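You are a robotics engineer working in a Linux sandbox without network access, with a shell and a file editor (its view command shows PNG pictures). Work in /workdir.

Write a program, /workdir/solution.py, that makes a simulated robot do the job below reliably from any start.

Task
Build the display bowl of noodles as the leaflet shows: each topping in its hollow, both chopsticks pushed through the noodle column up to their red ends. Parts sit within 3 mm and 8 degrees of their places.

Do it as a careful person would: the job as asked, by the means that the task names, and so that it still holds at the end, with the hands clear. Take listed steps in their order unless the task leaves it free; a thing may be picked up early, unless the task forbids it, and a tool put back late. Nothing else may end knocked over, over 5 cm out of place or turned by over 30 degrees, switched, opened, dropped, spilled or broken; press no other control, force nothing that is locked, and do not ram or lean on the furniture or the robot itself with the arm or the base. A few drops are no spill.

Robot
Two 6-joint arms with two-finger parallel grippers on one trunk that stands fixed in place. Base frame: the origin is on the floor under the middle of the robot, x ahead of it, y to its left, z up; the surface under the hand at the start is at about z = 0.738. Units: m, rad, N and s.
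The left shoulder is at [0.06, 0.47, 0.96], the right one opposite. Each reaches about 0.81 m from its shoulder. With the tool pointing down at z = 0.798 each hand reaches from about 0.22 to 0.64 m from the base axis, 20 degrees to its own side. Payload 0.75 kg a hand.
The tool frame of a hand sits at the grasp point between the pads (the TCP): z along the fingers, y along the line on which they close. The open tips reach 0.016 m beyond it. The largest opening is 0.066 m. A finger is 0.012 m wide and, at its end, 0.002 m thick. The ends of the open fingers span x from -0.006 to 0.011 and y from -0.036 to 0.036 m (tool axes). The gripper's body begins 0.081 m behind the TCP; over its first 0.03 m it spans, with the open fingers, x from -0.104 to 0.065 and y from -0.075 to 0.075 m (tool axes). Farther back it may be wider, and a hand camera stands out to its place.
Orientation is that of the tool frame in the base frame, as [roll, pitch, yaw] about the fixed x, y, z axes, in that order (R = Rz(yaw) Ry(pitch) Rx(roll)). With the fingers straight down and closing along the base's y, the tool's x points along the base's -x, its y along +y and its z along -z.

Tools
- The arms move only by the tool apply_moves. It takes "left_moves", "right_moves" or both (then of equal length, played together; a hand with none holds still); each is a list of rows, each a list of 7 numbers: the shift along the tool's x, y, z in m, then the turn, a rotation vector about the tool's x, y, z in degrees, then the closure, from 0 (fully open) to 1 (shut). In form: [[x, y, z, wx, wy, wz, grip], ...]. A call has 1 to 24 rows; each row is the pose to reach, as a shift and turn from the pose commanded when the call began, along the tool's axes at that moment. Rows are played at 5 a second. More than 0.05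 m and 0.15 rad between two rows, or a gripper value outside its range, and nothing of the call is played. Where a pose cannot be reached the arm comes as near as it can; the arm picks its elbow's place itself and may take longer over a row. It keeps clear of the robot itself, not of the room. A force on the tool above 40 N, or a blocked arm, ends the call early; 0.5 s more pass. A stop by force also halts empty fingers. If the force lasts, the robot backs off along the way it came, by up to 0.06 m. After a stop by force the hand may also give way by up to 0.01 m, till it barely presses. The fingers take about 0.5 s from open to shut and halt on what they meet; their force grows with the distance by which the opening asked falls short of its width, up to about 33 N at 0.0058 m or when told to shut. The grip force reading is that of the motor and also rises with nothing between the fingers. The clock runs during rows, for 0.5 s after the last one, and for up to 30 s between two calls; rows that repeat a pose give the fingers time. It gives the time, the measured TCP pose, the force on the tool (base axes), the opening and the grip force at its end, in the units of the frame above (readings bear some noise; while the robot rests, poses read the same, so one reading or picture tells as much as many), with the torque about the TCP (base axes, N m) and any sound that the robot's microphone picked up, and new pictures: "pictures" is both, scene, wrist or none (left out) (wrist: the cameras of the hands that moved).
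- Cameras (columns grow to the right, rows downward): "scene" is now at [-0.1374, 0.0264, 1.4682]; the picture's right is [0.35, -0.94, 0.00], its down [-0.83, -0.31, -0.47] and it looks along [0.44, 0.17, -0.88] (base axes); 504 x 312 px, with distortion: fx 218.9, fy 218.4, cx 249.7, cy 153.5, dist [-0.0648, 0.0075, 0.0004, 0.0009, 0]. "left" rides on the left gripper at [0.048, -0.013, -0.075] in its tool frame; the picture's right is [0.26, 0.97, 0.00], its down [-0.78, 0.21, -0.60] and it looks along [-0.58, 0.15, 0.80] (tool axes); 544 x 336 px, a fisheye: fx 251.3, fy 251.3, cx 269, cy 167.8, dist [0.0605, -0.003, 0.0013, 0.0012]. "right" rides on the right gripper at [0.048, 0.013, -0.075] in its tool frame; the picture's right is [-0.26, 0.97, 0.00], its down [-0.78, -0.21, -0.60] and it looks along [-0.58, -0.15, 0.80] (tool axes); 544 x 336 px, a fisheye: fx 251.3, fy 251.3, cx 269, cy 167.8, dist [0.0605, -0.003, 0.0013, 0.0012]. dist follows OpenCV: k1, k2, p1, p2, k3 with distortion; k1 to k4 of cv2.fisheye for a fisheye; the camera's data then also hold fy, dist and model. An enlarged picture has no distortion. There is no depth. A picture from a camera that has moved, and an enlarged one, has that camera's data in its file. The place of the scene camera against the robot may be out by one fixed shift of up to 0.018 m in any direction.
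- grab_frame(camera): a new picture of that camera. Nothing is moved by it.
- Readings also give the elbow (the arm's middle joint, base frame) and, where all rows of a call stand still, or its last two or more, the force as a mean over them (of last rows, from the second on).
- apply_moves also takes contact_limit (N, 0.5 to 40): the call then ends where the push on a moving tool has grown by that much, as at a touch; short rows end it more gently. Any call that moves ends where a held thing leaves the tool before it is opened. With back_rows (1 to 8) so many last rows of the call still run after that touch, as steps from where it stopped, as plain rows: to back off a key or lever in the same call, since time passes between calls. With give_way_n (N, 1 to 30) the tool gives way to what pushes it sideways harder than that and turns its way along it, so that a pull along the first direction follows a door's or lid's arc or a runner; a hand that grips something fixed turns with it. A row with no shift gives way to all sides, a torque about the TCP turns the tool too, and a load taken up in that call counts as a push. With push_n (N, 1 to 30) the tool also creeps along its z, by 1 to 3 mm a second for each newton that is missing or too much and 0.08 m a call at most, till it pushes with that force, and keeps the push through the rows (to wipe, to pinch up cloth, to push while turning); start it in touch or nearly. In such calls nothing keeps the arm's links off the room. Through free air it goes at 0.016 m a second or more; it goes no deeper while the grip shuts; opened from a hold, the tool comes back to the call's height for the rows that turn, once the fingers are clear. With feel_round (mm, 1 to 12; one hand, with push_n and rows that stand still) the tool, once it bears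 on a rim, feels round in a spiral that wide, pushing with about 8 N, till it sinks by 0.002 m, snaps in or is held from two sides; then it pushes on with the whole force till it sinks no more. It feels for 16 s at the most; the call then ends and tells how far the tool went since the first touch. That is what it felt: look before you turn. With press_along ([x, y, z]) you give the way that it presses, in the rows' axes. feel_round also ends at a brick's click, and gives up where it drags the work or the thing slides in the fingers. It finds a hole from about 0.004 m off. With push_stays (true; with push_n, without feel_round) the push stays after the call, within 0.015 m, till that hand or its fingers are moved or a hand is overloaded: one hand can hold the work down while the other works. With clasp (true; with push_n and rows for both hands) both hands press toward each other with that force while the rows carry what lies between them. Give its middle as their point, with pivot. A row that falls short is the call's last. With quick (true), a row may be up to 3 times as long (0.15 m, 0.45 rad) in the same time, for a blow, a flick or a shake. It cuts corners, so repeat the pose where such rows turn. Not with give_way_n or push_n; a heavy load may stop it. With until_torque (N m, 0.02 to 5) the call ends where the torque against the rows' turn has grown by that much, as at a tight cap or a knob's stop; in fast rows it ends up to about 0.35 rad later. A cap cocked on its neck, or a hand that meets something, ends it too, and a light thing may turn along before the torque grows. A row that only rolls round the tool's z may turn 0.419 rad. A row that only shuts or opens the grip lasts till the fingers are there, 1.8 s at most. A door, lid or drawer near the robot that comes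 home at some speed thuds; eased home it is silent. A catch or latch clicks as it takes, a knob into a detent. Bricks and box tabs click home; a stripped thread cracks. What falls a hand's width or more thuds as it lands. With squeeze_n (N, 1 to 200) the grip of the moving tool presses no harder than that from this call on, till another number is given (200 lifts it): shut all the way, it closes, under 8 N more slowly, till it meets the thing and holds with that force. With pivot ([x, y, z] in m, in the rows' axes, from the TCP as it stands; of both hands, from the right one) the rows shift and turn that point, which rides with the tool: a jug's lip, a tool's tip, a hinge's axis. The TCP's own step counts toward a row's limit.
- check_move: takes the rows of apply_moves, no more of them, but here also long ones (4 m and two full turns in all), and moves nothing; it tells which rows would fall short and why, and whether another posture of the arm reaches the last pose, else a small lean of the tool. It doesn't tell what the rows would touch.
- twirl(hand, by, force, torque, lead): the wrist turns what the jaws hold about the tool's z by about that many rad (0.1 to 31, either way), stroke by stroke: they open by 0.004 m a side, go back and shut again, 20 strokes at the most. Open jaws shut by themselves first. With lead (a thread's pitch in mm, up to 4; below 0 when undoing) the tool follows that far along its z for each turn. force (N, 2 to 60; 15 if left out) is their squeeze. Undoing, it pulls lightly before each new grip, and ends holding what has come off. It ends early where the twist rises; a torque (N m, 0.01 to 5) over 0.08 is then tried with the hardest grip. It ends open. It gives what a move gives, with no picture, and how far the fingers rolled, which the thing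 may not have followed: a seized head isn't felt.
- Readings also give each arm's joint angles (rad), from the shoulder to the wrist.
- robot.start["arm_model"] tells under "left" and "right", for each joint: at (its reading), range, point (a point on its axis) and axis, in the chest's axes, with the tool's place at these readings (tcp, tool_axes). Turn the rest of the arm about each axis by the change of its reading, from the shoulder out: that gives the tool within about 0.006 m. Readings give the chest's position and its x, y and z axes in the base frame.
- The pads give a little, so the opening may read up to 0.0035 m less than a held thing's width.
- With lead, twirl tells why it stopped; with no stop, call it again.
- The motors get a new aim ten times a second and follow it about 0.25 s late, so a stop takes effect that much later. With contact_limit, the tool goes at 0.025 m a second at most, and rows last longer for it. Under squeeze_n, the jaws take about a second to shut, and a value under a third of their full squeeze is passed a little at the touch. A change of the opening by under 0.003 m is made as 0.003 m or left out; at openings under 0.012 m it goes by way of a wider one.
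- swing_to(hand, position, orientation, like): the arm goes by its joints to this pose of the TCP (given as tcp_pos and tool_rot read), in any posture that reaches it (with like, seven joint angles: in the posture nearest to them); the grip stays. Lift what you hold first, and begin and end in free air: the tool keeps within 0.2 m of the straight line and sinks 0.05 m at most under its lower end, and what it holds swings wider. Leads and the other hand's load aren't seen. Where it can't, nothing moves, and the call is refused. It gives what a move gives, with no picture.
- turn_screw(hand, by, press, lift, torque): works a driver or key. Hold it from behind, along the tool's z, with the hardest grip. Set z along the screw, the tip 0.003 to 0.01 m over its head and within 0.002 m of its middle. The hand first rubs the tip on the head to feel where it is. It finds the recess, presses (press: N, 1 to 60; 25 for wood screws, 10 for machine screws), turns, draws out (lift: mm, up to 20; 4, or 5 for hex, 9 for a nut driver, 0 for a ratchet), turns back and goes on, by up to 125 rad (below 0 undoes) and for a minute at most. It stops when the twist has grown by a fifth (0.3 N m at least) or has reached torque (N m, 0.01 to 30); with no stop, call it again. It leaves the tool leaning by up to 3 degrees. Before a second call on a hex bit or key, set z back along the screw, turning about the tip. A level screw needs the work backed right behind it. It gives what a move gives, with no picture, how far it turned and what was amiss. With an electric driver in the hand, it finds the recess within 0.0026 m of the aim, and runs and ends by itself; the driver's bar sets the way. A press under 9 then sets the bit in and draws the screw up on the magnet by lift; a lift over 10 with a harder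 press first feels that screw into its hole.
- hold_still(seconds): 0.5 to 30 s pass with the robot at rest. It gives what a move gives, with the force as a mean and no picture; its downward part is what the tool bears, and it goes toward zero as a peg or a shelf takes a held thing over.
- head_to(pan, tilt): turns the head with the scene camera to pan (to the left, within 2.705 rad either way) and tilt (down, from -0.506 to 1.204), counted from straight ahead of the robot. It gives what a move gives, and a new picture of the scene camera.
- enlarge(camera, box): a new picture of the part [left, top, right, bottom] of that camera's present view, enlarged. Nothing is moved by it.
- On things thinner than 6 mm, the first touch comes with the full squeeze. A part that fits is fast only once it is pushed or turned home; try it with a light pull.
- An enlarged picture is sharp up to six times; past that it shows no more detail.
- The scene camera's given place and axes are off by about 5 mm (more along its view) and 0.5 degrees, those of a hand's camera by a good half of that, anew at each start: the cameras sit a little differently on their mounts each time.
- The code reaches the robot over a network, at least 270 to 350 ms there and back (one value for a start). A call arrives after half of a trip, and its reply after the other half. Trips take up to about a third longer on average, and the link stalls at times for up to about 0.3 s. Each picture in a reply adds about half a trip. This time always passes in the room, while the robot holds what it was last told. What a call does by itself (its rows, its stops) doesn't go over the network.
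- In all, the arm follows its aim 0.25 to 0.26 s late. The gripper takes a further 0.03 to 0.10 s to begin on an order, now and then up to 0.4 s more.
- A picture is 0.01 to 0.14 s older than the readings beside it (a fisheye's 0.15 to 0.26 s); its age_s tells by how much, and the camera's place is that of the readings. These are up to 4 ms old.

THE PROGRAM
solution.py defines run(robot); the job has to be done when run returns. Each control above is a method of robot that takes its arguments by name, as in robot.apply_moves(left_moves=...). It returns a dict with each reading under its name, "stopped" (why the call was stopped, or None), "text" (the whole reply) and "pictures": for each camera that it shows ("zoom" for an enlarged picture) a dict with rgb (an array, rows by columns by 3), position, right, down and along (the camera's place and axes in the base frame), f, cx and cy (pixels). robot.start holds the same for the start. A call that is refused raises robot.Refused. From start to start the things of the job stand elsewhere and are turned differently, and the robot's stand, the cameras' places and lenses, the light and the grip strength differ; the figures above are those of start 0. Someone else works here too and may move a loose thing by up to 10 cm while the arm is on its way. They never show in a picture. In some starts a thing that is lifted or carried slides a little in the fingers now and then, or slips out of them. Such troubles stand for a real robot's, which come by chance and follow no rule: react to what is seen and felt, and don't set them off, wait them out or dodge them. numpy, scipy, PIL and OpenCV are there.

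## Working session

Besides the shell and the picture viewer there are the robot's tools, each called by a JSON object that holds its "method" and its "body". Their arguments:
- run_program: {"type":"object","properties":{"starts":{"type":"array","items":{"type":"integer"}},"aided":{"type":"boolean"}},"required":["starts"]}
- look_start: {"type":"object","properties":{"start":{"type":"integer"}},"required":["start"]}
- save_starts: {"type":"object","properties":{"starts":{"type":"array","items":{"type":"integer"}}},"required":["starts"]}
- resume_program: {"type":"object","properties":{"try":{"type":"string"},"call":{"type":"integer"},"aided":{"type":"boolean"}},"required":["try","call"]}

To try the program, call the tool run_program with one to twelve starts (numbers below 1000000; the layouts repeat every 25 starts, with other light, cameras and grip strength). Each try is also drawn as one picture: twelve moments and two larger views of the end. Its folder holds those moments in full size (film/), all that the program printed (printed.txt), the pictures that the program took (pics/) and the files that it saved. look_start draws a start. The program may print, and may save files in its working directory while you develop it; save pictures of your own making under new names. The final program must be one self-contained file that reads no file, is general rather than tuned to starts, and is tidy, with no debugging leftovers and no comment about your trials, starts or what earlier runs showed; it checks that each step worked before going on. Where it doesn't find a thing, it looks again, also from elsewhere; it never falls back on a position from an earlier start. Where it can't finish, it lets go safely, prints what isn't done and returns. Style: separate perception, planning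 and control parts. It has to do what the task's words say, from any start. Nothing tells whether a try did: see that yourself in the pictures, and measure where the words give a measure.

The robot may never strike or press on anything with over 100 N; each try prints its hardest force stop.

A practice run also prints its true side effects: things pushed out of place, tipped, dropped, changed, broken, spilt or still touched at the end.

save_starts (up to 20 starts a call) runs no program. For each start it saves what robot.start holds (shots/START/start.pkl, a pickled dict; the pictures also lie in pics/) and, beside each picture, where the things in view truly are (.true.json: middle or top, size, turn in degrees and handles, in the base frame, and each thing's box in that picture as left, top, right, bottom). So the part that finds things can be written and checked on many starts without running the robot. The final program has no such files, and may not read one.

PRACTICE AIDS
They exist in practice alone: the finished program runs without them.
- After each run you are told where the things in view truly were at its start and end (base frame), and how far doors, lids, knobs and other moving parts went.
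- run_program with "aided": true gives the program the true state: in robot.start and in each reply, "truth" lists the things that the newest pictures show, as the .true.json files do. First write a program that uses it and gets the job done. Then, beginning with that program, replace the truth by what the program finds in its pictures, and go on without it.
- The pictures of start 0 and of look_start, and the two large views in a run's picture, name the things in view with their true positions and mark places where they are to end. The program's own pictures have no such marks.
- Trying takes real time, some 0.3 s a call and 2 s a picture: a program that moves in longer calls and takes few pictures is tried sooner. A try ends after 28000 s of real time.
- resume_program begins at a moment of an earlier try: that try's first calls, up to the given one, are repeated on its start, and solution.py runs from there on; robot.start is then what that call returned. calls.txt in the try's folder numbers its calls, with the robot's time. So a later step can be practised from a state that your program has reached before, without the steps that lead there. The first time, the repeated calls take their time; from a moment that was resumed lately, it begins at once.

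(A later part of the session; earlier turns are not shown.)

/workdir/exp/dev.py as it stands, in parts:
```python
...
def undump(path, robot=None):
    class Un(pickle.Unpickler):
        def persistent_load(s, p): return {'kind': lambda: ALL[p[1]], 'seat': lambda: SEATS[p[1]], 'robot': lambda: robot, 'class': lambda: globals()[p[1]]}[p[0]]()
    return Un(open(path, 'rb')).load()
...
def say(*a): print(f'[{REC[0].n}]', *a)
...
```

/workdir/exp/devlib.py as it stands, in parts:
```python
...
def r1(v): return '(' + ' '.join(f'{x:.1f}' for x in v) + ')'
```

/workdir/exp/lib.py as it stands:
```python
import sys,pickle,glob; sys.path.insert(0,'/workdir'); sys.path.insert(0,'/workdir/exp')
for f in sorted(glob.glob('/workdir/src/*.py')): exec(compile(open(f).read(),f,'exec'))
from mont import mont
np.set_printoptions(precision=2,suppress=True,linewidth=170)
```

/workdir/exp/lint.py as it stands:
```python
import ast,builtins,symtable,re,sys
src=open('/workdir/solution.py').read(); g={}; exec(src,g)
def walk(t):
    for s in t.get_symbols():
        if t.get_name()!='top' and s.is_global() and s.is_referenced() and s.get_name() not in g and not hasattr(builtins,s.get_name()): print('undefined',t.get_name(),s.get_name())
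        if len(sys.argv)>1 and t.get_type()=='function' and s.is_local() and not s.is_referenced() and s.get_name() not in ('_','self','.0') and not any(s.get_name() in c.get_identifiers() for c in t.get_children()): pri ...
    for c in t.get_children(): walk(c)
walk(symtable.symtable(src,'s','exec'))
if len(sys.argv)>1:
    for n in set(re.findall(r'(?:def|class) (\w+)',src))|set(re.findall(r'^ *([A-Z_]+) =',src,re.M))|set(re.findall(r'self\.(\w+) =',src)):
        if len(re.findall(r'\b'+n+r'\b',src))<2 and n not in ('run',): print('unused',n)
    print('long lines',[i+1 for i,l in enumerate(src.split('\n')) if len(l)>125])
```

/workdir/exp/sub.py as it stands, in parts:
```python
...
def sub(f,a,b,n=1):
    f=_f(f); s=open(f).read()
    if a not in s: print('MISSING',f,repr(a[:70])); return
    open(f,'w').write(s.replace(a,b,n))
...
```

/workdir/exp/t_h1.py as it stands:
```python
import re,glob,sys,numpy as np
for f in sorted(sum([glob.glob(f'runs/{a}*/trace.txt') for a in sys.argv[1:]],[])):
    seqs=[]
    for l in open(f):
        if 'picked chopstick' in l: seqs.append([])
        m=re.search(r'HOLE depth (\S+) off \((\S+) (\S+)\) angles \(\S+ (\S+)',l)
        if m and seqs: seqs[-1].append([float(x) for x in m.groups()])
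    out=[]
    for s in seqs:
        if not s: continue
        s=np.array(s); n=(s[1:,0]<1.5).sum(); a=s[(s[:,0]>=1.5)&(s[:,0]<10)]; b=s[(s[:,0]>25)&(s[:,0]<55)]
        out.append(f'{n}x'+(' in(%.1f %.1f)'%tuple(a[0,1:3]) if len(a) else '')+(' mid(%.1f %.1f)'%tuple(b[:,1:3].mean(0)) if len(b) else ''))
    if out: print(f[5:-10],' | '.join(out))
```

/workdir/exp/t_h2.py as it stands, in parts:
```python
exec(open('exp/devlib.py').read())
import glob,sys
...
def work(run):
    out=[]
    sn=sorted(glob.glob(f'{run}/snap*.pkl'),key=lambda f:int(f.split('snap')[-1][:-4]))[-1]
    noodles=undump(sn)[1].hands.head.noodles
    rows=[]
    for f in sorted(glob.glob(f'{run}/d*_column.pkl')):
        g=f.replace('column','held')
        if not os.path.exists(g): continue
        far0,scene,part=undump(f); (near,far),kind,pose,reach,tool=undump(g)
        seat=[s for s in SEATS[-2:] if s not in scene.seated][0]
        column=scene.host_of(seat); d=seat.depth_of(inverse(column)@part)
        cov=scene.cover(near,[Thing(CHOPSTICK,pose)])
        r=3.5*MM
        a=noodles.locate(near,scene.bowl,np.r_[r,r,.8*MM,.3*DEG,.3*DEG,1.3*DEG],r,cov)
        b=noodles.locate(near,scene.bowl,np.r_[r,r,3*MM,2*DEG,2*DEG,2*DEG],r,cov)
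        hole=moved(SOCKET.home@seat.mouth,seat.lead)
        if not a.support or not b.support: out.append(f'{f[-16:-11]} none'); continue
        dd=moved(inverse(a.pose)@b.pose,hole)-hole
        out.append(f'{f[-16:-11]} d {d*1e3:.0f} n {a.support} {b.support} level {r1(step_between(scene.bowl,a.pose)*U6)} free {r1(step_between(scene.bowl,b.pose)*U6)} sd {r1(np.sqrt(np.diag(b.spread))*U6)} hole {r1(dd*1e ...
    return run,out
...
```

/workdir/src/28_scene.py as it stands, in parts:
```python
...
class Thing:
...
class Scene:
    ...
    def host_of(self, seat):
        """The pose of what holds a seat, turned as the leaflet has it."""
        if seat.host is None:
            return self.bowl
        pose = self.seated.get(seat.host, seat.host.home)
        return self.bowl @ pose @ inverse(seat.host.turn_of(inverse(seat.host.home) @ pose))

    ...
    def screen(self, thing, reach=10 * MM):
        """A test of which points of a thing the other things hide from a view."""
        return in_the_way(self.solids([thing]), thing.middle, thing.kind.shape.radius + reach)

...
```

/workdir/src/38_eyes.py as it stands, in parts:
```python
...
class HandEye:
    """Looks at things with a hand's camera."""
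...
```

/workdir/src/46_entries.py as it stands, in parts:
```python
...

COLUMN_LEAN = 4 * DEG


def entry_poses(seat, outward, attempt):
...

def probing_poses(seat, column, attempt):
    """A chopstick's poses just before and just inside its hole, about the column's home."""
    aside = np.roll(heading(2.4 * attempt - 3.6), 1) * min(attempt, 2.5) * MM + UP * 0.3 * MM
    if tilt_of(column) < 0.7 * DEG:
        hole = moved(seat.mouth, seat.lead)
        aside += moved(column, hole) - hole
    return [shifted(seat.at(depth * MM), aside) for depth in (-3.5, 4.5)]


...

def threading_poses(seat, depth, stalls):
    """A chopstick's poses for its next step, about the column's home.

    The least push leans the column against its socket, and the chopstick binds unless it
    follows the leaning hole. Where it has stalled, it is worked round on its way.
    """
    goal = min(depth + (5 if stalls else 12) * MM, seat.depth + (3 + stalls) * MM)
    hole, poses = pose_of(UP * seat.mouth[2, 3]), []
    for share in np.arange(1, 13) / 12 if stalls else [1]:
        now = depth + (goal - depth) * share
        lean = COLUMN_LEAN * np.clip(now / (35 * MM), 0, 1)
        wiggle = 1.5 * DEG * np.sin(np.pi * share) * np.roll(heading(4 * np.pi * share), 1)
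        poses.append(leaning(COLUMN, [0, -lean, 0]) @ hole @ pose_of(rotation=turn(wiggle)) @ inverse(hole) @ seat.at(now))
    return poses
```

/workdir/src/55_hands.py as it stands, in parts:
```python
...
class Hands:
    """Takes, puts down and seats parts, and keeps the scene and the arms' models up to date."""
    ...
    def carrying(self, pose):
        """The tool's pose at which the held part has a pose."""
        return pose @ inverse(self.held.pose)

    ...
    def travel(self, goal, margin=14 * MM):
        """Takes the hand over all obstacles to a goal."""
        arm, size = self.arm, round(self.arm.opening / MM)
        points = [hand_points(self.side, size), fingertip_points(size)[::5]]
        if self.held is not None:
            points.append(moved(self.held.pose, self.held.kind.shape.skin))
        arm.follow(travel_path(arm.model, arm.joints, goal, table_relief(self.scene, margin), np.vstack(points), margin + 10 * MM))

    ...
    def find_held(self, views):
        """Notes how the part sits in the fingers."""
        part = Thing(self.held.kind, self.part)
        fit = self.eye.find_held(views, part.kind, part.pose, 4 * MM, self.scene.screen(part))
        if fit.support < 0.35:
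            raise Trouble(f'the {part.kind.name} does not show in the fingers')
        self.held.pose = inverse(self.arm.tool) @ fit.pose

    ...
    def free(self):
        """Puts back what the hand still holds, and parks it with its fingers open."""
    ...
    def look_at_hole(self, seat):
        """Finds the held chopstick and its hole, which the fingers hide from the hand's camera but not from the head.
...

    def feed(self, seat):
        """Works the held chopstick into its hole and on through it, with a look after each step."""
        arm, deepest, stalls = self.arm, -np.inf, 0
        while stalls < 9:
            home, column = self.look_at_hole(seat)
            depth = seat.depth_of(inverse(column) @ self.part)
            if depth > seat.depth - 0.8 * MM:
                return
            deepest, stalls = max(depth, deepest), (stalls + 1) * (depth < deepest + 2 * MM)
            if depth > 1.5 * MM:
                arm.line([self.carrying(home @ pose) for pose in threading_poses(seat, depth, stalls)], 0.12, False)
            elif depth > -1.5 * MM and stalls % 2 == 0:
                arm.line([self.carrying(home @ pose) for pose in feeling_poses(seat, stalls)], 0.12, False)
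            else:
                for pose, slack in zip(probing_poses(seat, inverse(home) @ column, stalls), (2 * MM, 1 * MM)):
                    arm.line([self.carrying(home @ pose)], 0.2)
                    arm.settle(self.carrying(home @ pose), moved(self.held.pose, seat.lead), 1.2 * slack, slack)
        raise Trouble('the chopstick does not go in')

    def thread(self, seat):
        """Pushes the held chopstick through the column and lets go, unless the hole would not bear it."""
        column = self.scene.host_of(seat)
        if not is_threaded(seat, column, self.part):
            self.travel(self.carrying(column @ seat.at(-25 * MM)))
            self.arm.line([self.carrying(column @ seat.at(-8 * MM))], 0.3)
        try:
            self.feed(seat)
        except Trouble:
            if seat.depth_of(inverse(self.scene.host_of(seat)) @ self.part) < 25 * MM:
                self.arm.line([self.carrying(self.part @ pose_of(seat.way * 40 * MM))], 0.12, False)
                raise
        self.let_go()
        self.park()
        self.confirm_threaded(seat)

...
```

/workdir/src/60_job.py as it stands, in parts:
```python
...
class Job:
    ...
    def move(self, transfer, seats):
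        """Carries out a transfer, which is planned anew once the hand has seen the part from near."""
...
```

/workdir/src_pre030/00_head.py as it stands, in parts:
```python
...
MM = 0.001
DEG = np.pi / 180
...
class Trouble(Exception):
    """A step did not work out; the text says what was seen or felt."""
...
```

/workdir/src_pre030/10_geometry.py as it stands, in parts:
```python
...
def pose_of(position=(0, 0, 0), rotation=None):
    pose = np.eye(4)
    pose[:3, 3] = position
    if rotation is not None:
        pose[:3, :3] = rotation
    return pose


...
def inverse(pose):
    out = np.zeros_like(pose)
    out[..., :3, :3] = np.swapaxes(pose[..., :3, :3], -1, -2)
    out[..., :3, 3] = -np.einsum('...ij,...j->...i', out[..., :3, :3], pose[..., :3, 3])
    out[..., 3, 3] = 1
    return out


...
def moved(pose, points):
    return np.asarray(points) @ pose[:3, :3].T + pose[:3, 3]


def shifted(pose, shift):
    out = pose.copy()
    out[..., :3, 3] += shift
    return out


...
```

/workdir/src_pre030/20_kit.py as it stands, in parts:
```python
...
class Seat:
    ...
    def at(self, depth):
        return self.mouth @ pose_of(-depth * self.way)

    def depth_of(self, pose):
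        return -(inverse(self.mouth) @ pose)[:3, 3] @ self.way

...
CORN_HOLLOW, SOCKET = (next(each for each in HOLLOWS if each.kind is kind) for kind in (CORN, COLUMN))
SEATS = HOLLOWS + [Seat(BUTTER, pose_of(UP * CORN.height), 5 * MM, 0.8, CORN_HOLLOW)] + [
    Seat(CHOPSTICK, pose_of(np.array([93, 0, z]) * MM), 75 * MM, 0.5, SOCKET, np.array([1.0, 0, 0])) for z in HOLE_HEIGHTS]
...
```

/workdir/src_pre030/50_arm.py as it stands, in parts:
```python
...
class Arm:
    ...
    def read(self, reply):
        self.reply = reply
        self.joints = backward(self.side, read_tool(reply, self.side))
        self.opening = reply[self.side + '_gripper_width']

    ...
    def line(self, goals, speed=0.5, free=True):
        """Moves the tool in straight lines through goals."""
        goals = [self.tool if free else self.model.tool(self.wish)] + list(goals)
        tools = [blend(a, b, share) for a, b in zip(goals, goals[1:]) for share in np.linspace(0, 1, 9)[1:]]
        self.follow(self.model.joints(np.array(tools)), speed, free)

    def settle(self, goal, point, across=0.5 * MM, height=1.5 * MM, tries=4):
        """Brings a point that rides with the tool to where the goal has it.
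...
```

```bash
cd /workdir && for s in 37 40 41 42 43 44 50 55 56 60 61; do echo $s $(grep "seated noodle" runs/030_start$s/trace.txt | head -1 | cut -d' ' -f7-); grep -A4 "picked chopstick" runs/030_start$s/trace.txt | grep " column\|held" | head -4 | sed 's/\[[^]]*\]$//; s/sd.*//' ; done; sed -n 296,325p runs/030_start41/trace.txt | cut -c1-150
```

```text
37 0.72 (-0.1 0.1 -0.1 -0.0 0.1 0.1)
[483]   column (360.6 30.5) (-0.1 -0.6 0.2 -0.6 -0.1 0.4) 
[483]   held 0.79 (0.6 -0.1 0.8 -0.3 0.2 -0.1) 
[522]   column (360.3 30.5) (0.1 0.4 0.1 -0.2 -0.1 0.3) 
[522]   held 0.83 (0.1 -0.2 0.1 -0.3 0.1 -0.1) 
40 0.65 (0.1 0.5 -0.0 0.1 -0.0 -0.5)
[551]   column (348.6 30.5) (0.2 -0.1 0.2 -0.1 -0.3 0.3) 
[551]   held 0.77 (0.9 0.1 0.3 -0.4 -1.0 -0.2) 
[593]   column (348.4 30.5) (0.2 -0.2 0.2 -0.0 -0.3 0.6) 
[593]   held 0.84 (0.1 0.1 0.8 -0.5 -0.7 -0.2) 
41 0.68 (-0.1 0.3 -0.1 0.2 0.0 -0.1)
[515]   column (352.8 27.0) (0.7 -0.1 0.1 0.2 -0.4 0.0) 
[515]   held 0.79 (-1.5 0.4 -1.4 -0.5 -1.0 -0.5) 
[571]   column (353.7 27.2) (0.1 0.4 0.1 0.8 -0.2 0.5) 
[571]   held 0.77 (0.1 0.5 -1.8 -0.8 -1.2 -0.5) 
42 0.73 (-0.0 0.4 -0.1 -0.0 -0.0 -0.0)
[442]   held 0.81 (0.0 -0.6 -4.0 -0.7 -3.8 0.5) 
[580]   column (351.4 47.3) (-0.2 -0.6 0.2 -0.4 -0.1 0.4) 
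[580]   held 0.82 (1.5 0.2 -0.4 -0.4 -0.2 -0.4) 
[622]   column (351.5 47.3) (-0.1 -0.6 0.1 -0.2 -0.1 0.4) 
43 0.71 (0.4 -0.4 -0.1 0.1 0.1 -0.0)
[514]   column (351.3 28.9) (-0.6 0.0 0.1 -0.3 -0.1 -0.1) 
[514]   held 0.82 (1.2 0.2 0.6 -0.6 -0.4 -0.2) 
[561]   column (351.7 29.0) (-0.2 -0.5 0.1 -0.3 -0.1 -0.1) 
[561]   held 0.82 (-0.0 0.3 -0.3 -0.6 -0.4 -0.3) 
44 0.76 (0.5 -0.4 -0.2 -0.0 -0.1 -1.0)
[535]   column (336.7 108.0) (-0.2 -0.6 0.2 -0.5 -0.2 -0.8) 
[535]   held 0.76 (-1.1 0.0 0.3 -0.3 0.1 -0.1) 
[576]   column (337.1 108.2) (-0.1 0.4 -0.0 0.1 -0.1 -0.5) 
[576]   held 0.77 (0.8 0.2 -0.2 -0.2 -0.4 -0.3) 
50 0.74 (-0.5 -0.6 -0.3 -0.1 0.1 -0.4)
[484]   column (355.7 27.2) (0.1 0.4 0.1 -0.2 -0.0 0.3) 
[484]   held 0.76 (-1.4 0.2 0.3 -0.3 -0.1 -0.4) 
[519]   column (355.3 27.1) (0.1 -0.1 0.3 -0.6 -0.2 0.2) 
[519]   held 0.76 (1.4 -0.1 1.8 -0.2 0.2 -0.1) 
55 0.75 (-0.4 0.3 -0.1 0.1 -0.1 -0.5)
[528]   column (351.0 20.7) (-0.3 -0.0 0.2 -0.2 -0.2 -0.3) 
[528]   held 0.78 (1.3 0.1 0.9 -0.2 0.1 -0.3) 
[570]   column (351.7 20.8) (-0.3 -0.6 0.1 -0.1 -0.0 -0.2) 
[570]   held 0.81 (-0.0 0.3 -0.8 -0.5 -0.0 -0.4) 
56 0.74 (-0.4 -0.3 -0.2 0.0 0.0 -0.2)
[461]   column (368.3 19.6) (-0.6 0.0 0.1 -0.3 0.0 0.2) 
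[461]   held 0.79 (-7.0 0.0 1.0 -0.2 -0.0 -0.3) 
[502]   column (368.8 19.7) (-0.3 -0.6 0.2 -0.5 -0.0 0.2) 
[502]   held 0.80 (1.3 0.1 1.3 0.1 0.3 -0.3) 
60 0.65 (-0.6 -0.5 -0.1 -0.2 -0.0 0.5)
[552]   column (361.3 31.4) (0.5 -0.2 0.2 -0.7 0.1 0.4) 
[552]   held 0.75 (0.1 0.0 1.0 -0.3 0.8 -0.3) 
[588]   column (361.4 31.5) (0.1 -0.1 0.3 -0.5 -0.1 0.4) 
[588]   held 0.75 (1.5 -0.2 2.3 -0.3 0.8 -0.1) 
61 0.73 (0.4 -0.5 -0.0 -0.1 0.0 0.4)
[433]   column (350.1 15.5) (-0.8 0.0 0.1 -0.3 0.1 0.0) 
[433]   held 0.76 (-1.7 0.0 -0.2 -0.3 0.1 -0.1) 
[513]   column (350.4 15.6) (-0.2 0.5 0.0 -0.0 -0.0 -0.1) 
[513]   held 0.80 (2.5 0.0 1.5 -0.5 -0.4 -0.0) 
[562]   standing chopstick 0.86 (-0.2 1.1 -0.6 0.3 -0.1 -0.3)
[567]   picked chopstick w 6.7 cost 3.7 pitch -30 bank 0 17
[570]   bowl (162, '(-0.3 0.2 -0.6 -0.0 -0.1 -0.1)')
[571]   column (353.7 27.2) (0.1 0.4 0.1 0.8 -0.2 0.5) [-6.4, -6.1, 1.1]
[571]   held 0.77 (0.1 0.5 -1.8 -0.8 -1.2 -0.5) sd (0.3 0.1 0.3 0.5 0.3 0.3)
[571]   HOLE depth -10.1 off (1.9 -3.3) angles (-1.2 -1.3 -1.0) lag (1.4 0.6 -0.6 0.1 -0.1 -0.2)
[574]   bowl (174, '(-0.3 -0.6 -0.3 0.0 0.0 -0.1)')
[575]   column (353.6 27.2) (0.7 -0.1 0.9 0.7 -2.4 -0.1) [-7.9, -6.6, 0.5]
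[575]   held 0.74 (0.1 0.2 -0.2 -0.4 -0.1 -0.2) sd (0.3 0.1 0.3 0.5 0.3 0.3)
[575]   HOLE depth -0.1 off (2.9 -2.2) angles (-1.2 2.3 0.0) lag (0.7 1.1 -0.7 -0.1 0.1 0.1)
[578]   bowl (172, '(-0.2 -1.2 -0.7 -0.1 -0.1 -0.1)')
[579]   column (353.6 27.1) (0.7 -0.1 0.9 0.6 -2.4 -0.1) [-7.1, -5.3, 1.2]
[579]   held 0.74 (0.0 0.0 -0.0 -0.1 -0.0 -0.1) sd (0.3 0.1 0.3 0.5 0.3 0.3)
[579]   HOLE depth -0.2 off (2.5 -1.2) angles (-0.4 2.3 -0.1) lag (0.4 0.4 -0.4 0.2 -0.1 -0.1)
[582]   bowl (180, '(-0.3 -0.8 -0.6 0.0 -0.1 -0.1)')
[583]   column (353.6 27.1) (0.3 0.4 0.9 0.8 -2.6 0.1) [-6.7, -6.1, 1.5]
[583]   held 0.75 (-0.0 -0.0 0.0 0.0 0.0 0.0) sd (0.3 0.1 0.3 0.5 0.3 0.3)
[583]   HOLE depth -0.2 off (0.1 1.0) angles (-0.8 2.4 -0.1) lag (-0.1 -0.1 1.0 0.1 -0.1 -0.1)
[588]   bowl (173, '(-0.2 -0.6 -0.6 0.1 -0.1 -0.1)')
[589]   column (353.7 27.2) (0.8 -0.2 0.9 0.3 -3.0 0.1) [3.8, 2.1, -4.8]
[589]   held 0.75 (0.0 -0.0 -0.1 -0.1 -0.0 0.0) sd (0.3 0.1 0.3 0.5 0.3 0.3)
[589]   HOLE depth 0.6 off (2.1 -3.2) angles (-0.3 2.7 -0.2) lag (-1.0 0.2 1.1 0.1 0.3 -0.1)
[594]   bowl (171, '(-0.4 -1.0 -0.2 0.0 -0.0 -0.1)')
[595]   column (353.6 27.2) (0.8 -0.1 1.0 -0.7 -2.4 0.1) [-0.7, 0.2, -6.3]
[595]   held 0.74 (-0.0 0.0 -0.0 0.0 -0.1 -0.0) sd (0.3 0.1 0.3 0.5 0.3 0.3)
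[595]   HOLE depth 0.3 off (0.1 -1.9) angles (0.6 2.2 -0.5) lag (0.1 0.5 0.1 -0.1 0.1 -0.4)
[601]   bowl (182, '(-0.1 -0.5 -0.5 0.0 -0.1 -0.2)')
[602]   column (353.6 27.1) (0.3 0.4 0.8 0.2 -2.3 0.1) [-7.7, -4.6, -1.5]
[602]   held 0.77 (-0.0 -0.0 -0.2 -0.0 -0.3 -0.0) sd (0.3 0.1 0.3 0.5 0.3 0.3)
[602]   HOLE depth 0.4 off (-0.8 0.0) angles (-0.5 2.2 -0.0) lag (-0.1 0.6 -0.0 -0.3 0.1 -0.0)
```

```bash
cd /workdir && cat > exp/t_h3.py <<'EOF'
exec(open('exp/devlib.py').read())
import glob,sys,types
from multiprocessing import Pool
def work(run):
    out={}
    for f in sorted(glob.glob(f'{run}/d*_column.pkl')):
        g=f.replace('column','held')
        if not os.path.exists(g): continue
        far0,scene,part=undump(f); (near,far),kind,pose,reach,tool=undump(g)
        seat=[s for s in SEATS[-2:] if s not in scene.seated][0]
        column=scene.host_of(seat); d=seat.depth_of(inverse(column)@part)
        k=SEATS.index(seat)
        if d>8*MM or len(out.get(k,[]))>=2: continue
        eye=types.SimpleNamespace(arm=types.SimpleNamespace(tool=tool))
        hid=scene.screen(Thing(kind,pose))
        a=HandEye.find_held(eye,[near,far],kind,pose,reach,hid); b=HandEye.find_held(eye,[near],kind,pose,reach,hid)
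        b=HandEye.find_held(eye,[near],kind,b.pose,reach,hid)
        dd=moved(inverse(a.pose)@b.pose,seat.lead)-seat.lead
        out.setdefault(k,[]).append(f'{r1(dd*1e3)} {b.support:.2f}')
    return run,out
with Pool(2) as p:
    for run,out in p.imap(work,sorted(sum([glob.glob(f'runs/{a}*') for a in sys.argv[1:]],[]))):
        print(run[5:],' | '.join(' '.join(v) for v in out.values()))
EOF
cat exp/devlib.py; time OMP_NUM_THREADS=1 python3 exp/t_h3.py 027 030 031 2>&1 | cut -c1-200; python3 exp/t_h1.py 027
```

```text
exec(open('/workdir/exp/lib.py').read())
_s=open('/workdir/exp/dev.py').read(); exec(_s[:_s.index('def spy(')])

def r1(v): return '(' + ' '.join(f'{x:.1f}' for x in v) + ')'
027_start0 (0.4 0.4 -1.5) 0.88 (-0.5 0.3 -1.3) 0.87 | (0.4 0.1 -0.6) 0.89 (0.7 0.0 -0.2) 0.87
027_start1 (0.9 0.4 -1.8) 0.85 (0.1 0.3 -1.2) 0.85 | (-1.9 0.2 -0.8) 0.89 (-0.8 0.3 -1.1) 0.91
027_start12 (-0.4 0.3 -1.4) 0.84 (-0.2 0.2 -1.1) 0.85 | (-1.6 0.6 -2.7) 0.85 (-0.3 0.5 -1.9) 0.90
027_start19 (-0.6 -0.1 0.5) 0.88 (0.3 -0.1 0.3) 0.89 | (1.3 0.1 -0.1) 0.87 (-1.4 0.1 -0.3) 0.89
027_start2 (0.4 0.2 -0.8) 0.86 (-0.8 0.0 -0.1) 0.84 | (1.2 -0.3 0.8) 0.89 (0.2 -0.2 0.6) 0.92
027_start3 (-0.8 -0.3 1.1) 0.86 (0.3 -0.0 0.0) 0.87 | (-0.9 0.3 -1.1) 0.90 (-0.6 0.2 -1.0) 0.92
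027_start38 
027_start4 (0.9 -0.1 0.2) 0.87 (-0.7 -0.1 0.5) 0.89 | (-1.2 -0.1 0.4) 0.90 (-0.3 0.1 -0.5) 0.93
027_start6 (3.3 0.1 -0.5) 0.88 (-0.5 -0.4 1.3) 0.90 | (6.4 -0.1 0.2) 0.89 (-1.3 -0.1 0.3) 0.90
027_start7 (-2.4 -0.1 0.1) 0.85 (0.7 -0.1 0.1) 0.77 | (-1.6 -0.4 1.3) 0.86 (-0.7 -0.1 0.4) 0.80
027_start8 (-1.1 0.5 -1.9) 0.86 (0.9 0.4 -1.6) 0.86 | (-1.1 -0.2 0.7) 0.90 (-1.1 -0.1 0.3) 0.89
027_start9 (-0.1 0.9 -3.5) 0.83 (0.1 0.5 -1.9) 0.84 | (-0.3 1.0 -3.4) 0.86 (0.4 0.9 -3.1) 0.84
030_start37 (-0.6 0.6 -2.4) 0.87 (0.9 0.5 -1.7) 0.88 | (-1.8 0.4 -1.4) 0.89 (-0.3 0.7 -2.7) 0.91
030_start39 
030_start40 (-3.5 0.4 -1.1) 0.85 (-5.4 0.0 -0.0) 0.85 | (0.2 -0.0 0.0) 0.88 (-1.0 0.3 -1.0) 0.91
030_start41 (0.6 -0.4 1.7) 0.88 (-1.6 -0.1 0.3) 0.85 | (-1.0 -0.4 1.7) 0.91 (-1.6 -0.4 1.6) 0.91
030_start42 (-1.1 0.2 -0.9) 0.87 (-1.2 0.3 -1.3) 0.87 | (-3.6 -0.4 1.5) 0.85 (-3.6 0.7 -2.4) 0.80
030_start43 (-1.5 -0.2 0.6) 0.86 (-1.2 -0.1 0.4) 0.86 | (-0.7 -0.3 1.2) 0.87 (-0.1 -0.3 0.9) 0.91
030_start44 (-0.9 0.3 -1.4) 0.76 (-0.9 0.4 -1.5) 0.78 | (-1.1 0.3 -1.1) 0.78 (1.6 -0.3 0.9) 0.76
030_start50 (-0.6 0.4 -1.8) 0.84 (-1.2 0.5 -2.0) 0.79 | (0.1 0.6 -2.2) 0.88 (-0.2 0.1 -0.3) 0.87
030_start55 (0.0 0.2 -0.9) 0.86 (-0.1 0.2 -1.0) 0.88 | (-0.7 0.1 -0.4) 0.89 (-1.2 0.2 -0.7) 0.88
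030_start56 (1.8 0.4 -1.4) 0.80 (0.5 0.0 -0.2) 0.81 | (-0.6 0.3 -1.4) 0.86 (0.0 0.3 -1.2) 0.84
030_start60 (-1.0 0.9 -3.3) 0.83 (-0.7 1.0 -3.5) 0.84 | (-0.9 0.9 -3.1) 0.88 (0.0 0.8 -2.6) 0.88
030_start61 (0.7 0.2 -0.9) 0.89 (-0.5 0.4 -1.6) 0.91 | (0.6 -0.0 -0.1) 0.85 (-0.7 0.2 -0.9) 0.88
031_start41 (-0.2 -0.7 2.6) 0.92 (-1.9 -0.5 1.7) 0.91
027_start0 0x in(0.1 0.1) mid(-0.4 -0.2) | 0x in(-0.6 0.1) mid(0.0 0.0)
027_start1 1x in(-0.4 -0.7) mid(-0.1 0.4) | 0x in(0.4 -0.6) mid(-0.8 0.3)
027_start12 0x in(0.3 0.8) mid(-0.2 0.5) | 0x in(-0.5 1.0) mid(-1.1 0.7)
027_start19 1x in(-1.1 0.3) mid(-0.1 -0.8) | 5x in(0.5 -2.7) mid(0.2 -0.8)
027_start2 0x in(0.3 0.3) mid(-0.3 -0.2) | 0x in(-0.5 -1.2) mid(-0.2 -0.8)
027_start3 0x in(-0.5 -0.1) mid(0.1 -0.3) | 0x in(0.9 1.0) mid(-0.5 -0.2)
027_start4 0x in(1.2 0.5) mid(0.1 -1.1) | 0x in(-0.7 0.4) mid(-0.3 -0.6)
027_start6 1x in(-1.7 2.2) mid(-4.5 -1.4) | 0x in(1.0 0.8) mid(0.0 0.1)
027_start7 0x in(-0.5 0.6) mid(-0.3 -0.2) | 0x in(-0.5 -1.2) mid(0.2 -0.2)
027_start8 0x in(-0.4 0.3) mid(-4.7 -0.7) | 0x in(0.2 0.0) mid(-0.6 -0.2)
027_start9 1x in(-1.1 0.8) mid(-1.8 1.5) | 1x in(-4.4 2.4) mid(-1.8 2.0)
real	2m55.436s
user	5m14.516s
sys	0m19.445s
```

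```bash
cd /workdir && cat exp/sub.py && python3 - <<'EOF'
exec(open('exp/sub.py').read())
s=open('src/46_entries.py').read()
a=s.index('def probing_poses'); b=s.index('def threading_poses')
s=s[:a]+'''def probing_poses(seat, attempt):
    """A chopstick's poses before its hole, just inside it and then lower, about the column's home.

    A tip that comes too high leans the column, which drops back over it on its way down.
    """
    aside = PROBES_ASIDE[attempt % len(PROBES_ASIDE)]
    high, low = (4, -5) if attempt else (1, -2.5)
    return [shifted(seat.at(depth * MM), np.array([0, aside, up]) * MM) for depth, up in ((-3.5, high), (4.5, high), (5, low))]


'''+s[b:]
s=s.replace("COLUMN_LEAN = 4 * DEG\n","COLUMN_LEAN = 4 * DEG\nPROBES_ASIDE = (0, 0, 1.8, -1.8, 0, 3.3, -3.3, 1, -1)\n")
open('src/46_entries.py','w').write(s)
s=open('src/55_hands.py').read()
a=s.index('    def feed('); b=s.index('    def thread(')
s=s[:a]+'''    def probe(self, seat, home, attempt):
        """Tries to bring the held chopstick's tip into its hole."""
        arm, tip = self.arm, moved(self.held.pose, seat.lead)
        before, inside, lower = (self.carrying(home @ pose) for pose in probing_poses(seat, attempt))
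        for goal, slack in ((before, 1.5 * MM), (inside, 1 * MM)):
            arm.line([goal], 0.2)
            arm.settle(goal, tip, 1.2 * slack, 1.5 * MM, 3)
        arm.line([lower], 0.04, False)

    def feed(self, seat):
        """Works the held chopstick into its hole and on through it, with a look after each step."""
        deepest, stalls, attempts = -np.inf, 0, itertools.count()
        while stalls < 9:
            home, column = self.look_at_hole(seat)
            depth = seat.depth_of(inverse(column) @ self.part)
            if depth > seat.depth - 0.8 * MM:
                return
            deepest, stalls = max(depth, deepest), (stalls + 1) * (depth < deepest + 2 * MM)
            if depth > 1.5 * MM:
                self.arm.line([self.carrying(home @ pose) for pose in threading_poses(seat, depth, stalls)], 0.12, False)
            else:
                self.probe(seat, home, next(attempts))
        raise Trouble('the chopstick does not go in')

'''+s[b:]
open('src/55_hands.py','w').write(s)
EOF
for r in 030_start61 030_start60 027_start9 027_start19 030_start41; do grep "MOVE chop" runs/$r/trace.txt | cut -c1-80 | sed "s/^/$r /"; done; cat build_exp.sh
```

```text
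import os
def _f(f): return '/workdir/src/'+[x for x in os.listdir('/workdir/src') if x.startswith(f)][0] if len(f)==2 else f
def sub(f,a,b,n=1):
    f=_f(f); s=open(f).read()
    if a not in s: print('MISSING',f,repr(a[:70])); return
    open(f,'w').write(s.replace(a,b,n))
def cut(f,a,b,new=''):
    f=_f(f); s=open(f).read()
    try: i=s.index(a); j=s.index(b,i+1) if b else len(s)
    except ValueError: print('MISSING cut',f,repr(a[:50]),repr(b)); open('/tmp/lost.txt','a').write(new); return ''
    open(f,'w').write(s[:i]+new+s[j:]); return s[i:j]
030_start61 [419] MOVE chopstick right (575.3 -252.9) [16] t=856.0 [433, 249]
030_start61 [502] MOVE chopstick right (623.6 -239.1) [17] t=1044.3 [433, 250]
030_start60 [536] MOVE chopstick right (577.1 -225.9) [16] t=1084.8 [360, 284]
030_start60 [577] MOVE chopstick right (527.2 -219.9) [17] t=1186.4 [360, 284]
027_start9 [470] MOVE chopstick right (531.4 -277.5) [16] t=955.0
027_start9 [518] MOVE chopstick right (482.9 -290.5) [17] t=1075.5
027_start19 [626] MOVE chopstick right (501.0 -65.3) [16] t=1289.5
027_start19 [680] MOVE chopstick right (451.8 -74.9) [17] t=1427.8
030_start41 [504] MOVE chopstick right (530.1 -322.5) [16] t=1030.7 [338, 255]
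030_start41 [559] MOVE chopstick right (480.9 -332.5) [17] t=1167.0 [338, 255]
030_start41 [672] MOVE chopstick right (479.9 -330.3) [17] t=1409.7 [338, 237]
030_start41 [788] MOVE chopstick right (480.8 -331.6) [17] t=1634.6 [338, 238]
030_start41 [909] MOVE chopstick right (483.8 -336.6) [17] t=1866.5 [338, 238]
#!/bin/sh
cd /workdir; python3 - "$1" <<'PY'
import glob,sys
fs=sorted(glob.glob('src/[0-9]*.py'))+(['exp/dev.py','exp/%s.py'%sys.argv[1]] if sys.argv[1] else [])
open('solution.py','w').write('\n\n\n'.join(open(f).read().strip('\n') for f in fs)+'\n')
PY
python3 -c "exec(open('solution.py').read())"
python3 exp/lint.py
```

```bash
cd /workdir && cat > exp/x11.py <<'EOF'
# chopstick entry with artificial aim errors
def experiment(robot):
    n, job, more = undump('/workdir/runs/030_start41/snap559.pkl', robot); robot.n += n
    class Enough(Exception): pass
    bias, limit = [np.zeros(3)], [25 * MM]
    look = Hands.look_at_hole
    def biased(h, seat):
        home, column = look(h, seat)
        if seat.depth_of(inverse(column) @ h.part) > limit[0]: raise Enough
        return home @ pose_of(bias[0]), column
    Hands.look_at_hole = biased
    thread = Hands.thread
    def trials(h, seat):
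        column = h.scene.host_of(seat)
        h.travel(h.carrying(column @ seat.at(-25 * MM)))
        for y, z in ((0, 0), (0, -7), (0, -3.5), (0, 0), (0, -7), (-2, -3.5), (3.5, -3.5), (0, -3.5), (-1.5, 0), (0, -2), (0, -5)):
            bias[0] = np.array([0, y, z]) * MM; say('TRIAL', y, z)
            h.arm.line([h.carrying(column @ seat.at(-8 * MM))], 0.3)
            try: h.feed(seat)
            except Enough: say('IN')
            except Trouble as t: say('FAILED', t)
            h.arm.line([h.carrying(h.part @ pose_of(seat.way * 55 * MM))], 0.12, False)
        bias[0], limit[0] = np.zeros(3), 1
        thread(h, seat)
    Hands.thread = trials
    job.move(*more); print('Done'); job.hands.free()
EOF
./build_exp.sh x11
```

```text
(no output)
```

{"method": "resume_program", "body": {"try": "030_start41", "call": 559}}

```text
start 41: the program ran to its end; ended at 1388 s after 74 calls; force stops 0; side effects: model stick is still touched; picture: runs/033_start41/film.png
truly, at the start (base frame, m): red display bowl middle [0.496, -0.043, 0.787], turned -93.0 degrees; plastic pork slice middle [0.502, 0.392, 0.753], turned 31.0 degrees; plastic pork slice middle [0.27, 0.231, 0.753], turned 169.0 degrees; plastic pork slice middle [0.368, 0.258, 0.753], turned -4.0 degrees; plastic egg half middle [0.291, 0.075, 0.754], turned -142.0 degrees; plastic egg half middle [0.363, 0.163, 0.754], turned -142.0 degrees; plastic fish cake middle [0.613, 0.201, 0.753], turned -60.0 degrees; plastic fish cake middle [0.445, 0.227, 0.753], turned 114.0 degrees; plastic mushroom middle [0.265, 0.33, 0.755], turned 169.0 degrees; plastic sweetcorn heap middle [0.358, -0.46, 0.753], turned 168.0 degrees; plastic butter cube middle [0.314, -0.39, 0.753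], turned -101.0 degrees; plastic spring onion heap middle [0.297, -0.317, 0.753], turned -36.0 degrees; plastic bamboo shoot middle [0.382, -0.279, 0.753], turned 107.0 degrees; plastic bamboo shoot middle [0.604, -0.304, 0.753], turned -65.0 degrees; plastic seaweed sheet middle [0.531, 0.212, 0.783], turned -83.0 degrees; plastic seaweed sheet middle [0.521, 0.291, 0.783], turned -83.0 degrees
truly, at the end (base frame, m): red display bowl middle [0.342, 0.033, 0.787], turned -82.0 degrees; plastic pork slice middle [0.278, 0.091, 0.819], turned -24.0 degrees; plastic pork slice middle [0.336, 0.119, 0.819], turned -157.0 degrees; plastic pork slice middle [0.255, 0.029, 0.819], turned -48.0 degrees; plastic egg half middle [0.323, -0.051, 0.82], turned 79.0 degrees; plastic egg half middle [0.28, -0.026, 0.82], turned 43.0 degrees; plastic fish cake middle [0.311, 0.054, 0.819], turned 127.0 degrees; plastic fish cake middle [0.315, 0.009, 0.819], turned 84.0 degrees; plastic mushroom middle [0.394, 0.105, 0.821], turned 126.0 degrees; plastic sweetcorn heap middle [0.381, -0.048, 0.819], turned -155.0 degrees; plastic butter cube middle [0.381, -0.048, 0.83], turned 116.0 degrees; plastic spring onion heap middle [0.411, -0.01, 0.819], turned 58.0 degrees; plastic bamboo shoot middle [0.401, 0.034, 0.819], turned -172.0 degrees; plastic bamboo shoot middle [0.397, 0.063, 0.819], turned 8.0 degrees; plastic seaweed sheet middle [0.443, 0.019, 0.831], turned 82.0 degrees; plastic seaweed sheet middle [0.435, 0.075, 0.831], turned -66.0 degrees
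Traceback (most recent call last):;  calls 633 t 1387.5 real 660
```

```bash
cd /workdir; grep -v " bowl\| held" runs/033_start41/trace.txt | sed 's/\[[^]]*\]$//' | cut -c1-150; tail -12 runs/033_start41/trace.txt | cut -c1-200
```

```text
[559] MOVE chopstick right (480.9 -332.5) [17] t=0 
[562]   standing chopstick 0.86 (2.3 0.3 -0.3 0.4 -0.1 -0.3)
[567]   picked chopstick w 6.7 cost 3.7 pitch -30 bank 0 17
[568] TRIAL 0 0
[571]   column (353.7 27.2) (0.1 0.4 0.1 0.9 -0.2 0.5) 
[571]   HOLE depth -7.9 off (1.6 -2.3) angles (-1.4 -0.8 -0.7) lag (2.0 0.7 -0.5 -0.1 -0.1 0.0)
[578]   column (353.7 27.2) (0.3 0.4 0.1 0.9 0.0 0.1) 
[578]   HOLE depth 5.6 off (1.0 -3.7) angles (-1.1 -0.3 -0.4) lag (-1.0 -1.0 0.1 0.2 0.1 0.0)
[581]   column (353.6 27.2) (0.7 -0.1 1.3 0.9 -4.0 0.2) 
[581]   HOLE depth 12.8 off (2.2 -2.0) angles (-0.9 2.1 -0.3) lag (1.9 -0.0 -1.4 0.1 0.0 -0.1)
[584]   column (353.6 27.2) (0.6 -0.1 1.3 0.7 -4.1 0.2) 
[584]   HOLE depth 20.9 off (2.4 -2.6) angles (-0.8 0.8 -0.3) lag (2.2 0.9 -1.3 0.1 -0.0 -0.1)
[587]   column (353.6 27.2) (0.6 -0.1 1.2 0.4 -4.0 0.2) 
[587]   HOLE depth 31.5 off (2.2 -2.9) angles (-0.9 -0.0 -0.4) lag (1.3 0.8 -2.4 -0.3 -0.1 -0.3)
[587] IN
[588] TRIAL 0 -7
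[591] FAILED the noodle column does not stand in its socket
[592] TRIAL 0 -3.5
[595] FAILED the noodle column does not stand in its socket
[596] TRIAL 0 0
[599] FAILED the noodle column does not stand in its socket
[600] TRIAL 0 -7
[603] FAILED the noodle column does not stand in its socket
[604] TRIAL -2 -3.5
[607] FAILED the noodle column does not stand in its socket
[608] TRIAL 3.5 -3.5
[611] FAILED the noodle column does not stand in its socket
[612] TRIAL 0 -3.5
[615] FAILED the noodle column does not stand in its socket
[616] TRIAL -1.5 0
[619] FAILED the noodle column does not stand in its socket
[620] TRIAL 0 -2
[623] FAILED the noodle column does not stand in its socket
[624] TRIAL 0 -5
[627] FAILED the noodle column does not stand in its socket
Traceback (most recent call last):
  File "solution.py", line 3232, in new
    r = old(self, *a, **k); after(r, self, *a, **k); return r
  File "solution.py", line 2906, in watch_column
    scene.seated[SOCKET] = inverse(scene.bowl) @ find_column(view, scene, sticks)
                                                 ~~~~~~~~~~~^^^^^^^^^^^^^^^^^^^^^
  File "solution.py", line 1737, in find_column
    raise Trouble('the noodle column does not stand in its socket')
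<run_path>.Trouble: the noodle column does not stand in its socket
real {'apply_moves': (41, 481), 'enlargeright': (17, 35), 'enlargescene': (16, 53)} cpu 92 rss 
[627] FAILED the noodle column does not stand in its socket
[631]   bowl (144, '(-0.2 -0.6 -0.4 0.0 -0.0 -0.1)')
Traceback (most recent call last):
  File "solution.py", line 3232, in new
    r = old(self, *a, **k); after(r, self, *a, **k); return r
  File "solution.py", line 2906, in watch_column
    scene.seated[SOCKET] = inverse(scene.bowl) @ find_column(view, scene, sticks)
                                                 ~~~~~~~~~~~^^^^^^^^^^^^^^^^^^^^^
  File "solution.py", line 1737, in find_column
    raise Trouble('the noodle column does not stand in its socket')
<run_path>.Trouble: the noodle column does not stand in its socket
real {'apply_moves': (41, 481), 'enlargeright': (17, 35), 'enlargescene': (16, 53)} cpu 92 rss [174, 138]
```

View /workdir/runs/033_start41/film.png

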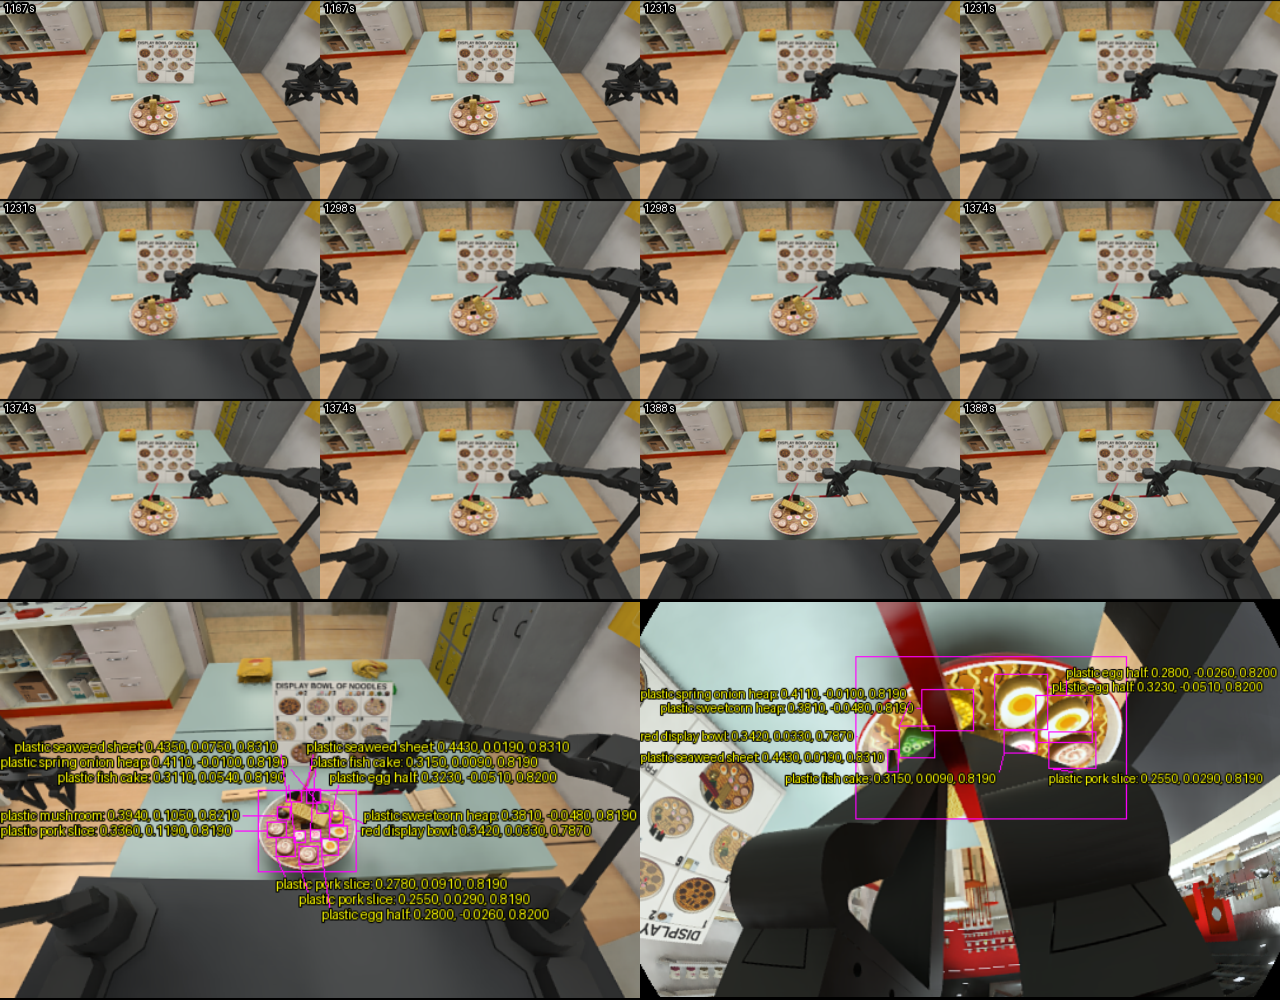

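```bash
cd /workdir && python3 - <<'EOF'
exec(open('exp/sub.py').read())
sub('55','''            if seat.depth_of(inverse(self.scene.host_of(seat)) @ self.part) < 25 * MM:
                self.arm.line([self.carrying(self.part @ pose_of(seat.way * 40 * MM))], 0.12, False)
                raise
''','''            depth = seat.depth_of(inverse(self.scene.host_of(seat)) @ self.part)
            if depth < 22 * MM:
                upright = self.scene.bowl @ SOCKET.home
                self.arm.line([self.carrying(upright @ seat.at(each)) for each in (depth, -25 * MM)], 0.12, False)
                raise
''')
sub('exp/x11.py',"[25 * MM]","[9 * MM]")
sub('exp/x11.py',"h.arm.line([h.carrying(h.part @ pose_of(seat.way * 55 * MM))], 0.12, False)","depth = seat.depth_of(inverse(h.scene.host_of(seat)) @ h.part); h.arm.line([h.carrying(h.scene.bowl @ SOCKET.home @ seat.at(each)) for each in (depth, -25 * MM)], 0.12, False)")
EOF
./build_exp.sh x11
```

```text
(no output)
```

{"method": "resume_program", "body": {"try": "030_start41", "call": 559}}

```text
start 41: the program ran to its end; ended at 1836 s after 241 calls; force stops 0; side effects: none; picture: runs/034_start41/film.png
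truly, at the start (base frame, m): red display bowl middle [0.496, -0.043, 0.787], turned -93.0 degrees; plastic pork slice middle [0.502, 0.392, 0.753], turned 31.0 degrees; plastic pork slice middle [0.27, 0.231, 0.753], turned 169.0 degrees; plastic pork slice middle [0.368, 0.258, 0.753], turned -4.0 degrees; plastic egg half middle [0.291, 0.075, 0.754], turned -142.0 degrees; plastic egg half middle [0.363, 0.163, 0.754], turned -142.0 degrees; plastic fish cake middle [0.613, 0.201, 0.753], turned -60.0 degrees; plastic fish cake middle [0.445, 0.227, 0.753], turned 114.0 degrees; plastic mushroom middle [0.265, 0.33, 0.755], turned 169.0 degrees; plastic sweetcorn heap middle [0.358, -0.46, 0.753], turned 168.0 degrees; plastic butter cube middle [0.314, -0.39, 0.753], turned -101.0 degrees; plastic spring onion heap middle [0.297, -0.317, 0.753], turned -36.0 degrees; plastic bamboo shoot middle [0.382, -0.279, 0.753], turned 107.0 degrees; plastic bamboo shoot middle [0.604, -0.304, 0.753], turned -65.0 degrees; plastic seaweed sheet middle [0.531, 0.212, 0.783], turned -83.0 degrees; plastic seaweed sheet middle [0.521, 0.291, 0.783], turned -83.0 degrees
truly, at the end (base frame, m): red display bowl middle [0.342, 0.033, 0.787], turned -82.0 degrees; plastic pork slice middle [0.278, 0.091, 0.819], turned -24.0 degrees; plastic pork slice middle [0.336, 0.12, 0.819], turned -157.0 degrees; plastic pork slice middle [0.255, 0.03, 0.819], turned -48.0 degrees; plastic egg half middle [0.324, -0.051, 0.82], turned 77.0 degrees; plastic egg half middle [0.28, -0.026, 0.82], turned 43.0 degrees; plastic fish cake middle [0.311, 0.055, 0.819], turned 127.0 degrees; plastic fish cake middle [0.316, 0.009, 0.819], turned 82.0 degrees; plastic mushroom middle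 [0.394, 0.106, 0.821], turned 126.0 degrees; plastic sweetcorn heap middle [0.381, -0.047, 0.819], turned -156.0 degrees; plastic butter cube middle [0.381, -0.046, 0.83], turned 114.0 degrees; plastic spring onion heap middle [0.411, -0.009, 0.819], turned 58.0 degrees; plastic bamboo shoot middle [0.401, 0.034, 0.819], turned -172.0 degrees; plastic bamboo shoot middle [0.397, 0.064, 0.819], turned 9.0 degrees; plastic seaweed sheet middle [0.443, 0.02, 0.831], turned 82.0 degrees; plastic seaweed sheet middle [0.432, 0.074, 0.831], turned -66.0 degrees
Done;  calls 800 t 1835.8 real 2164
```

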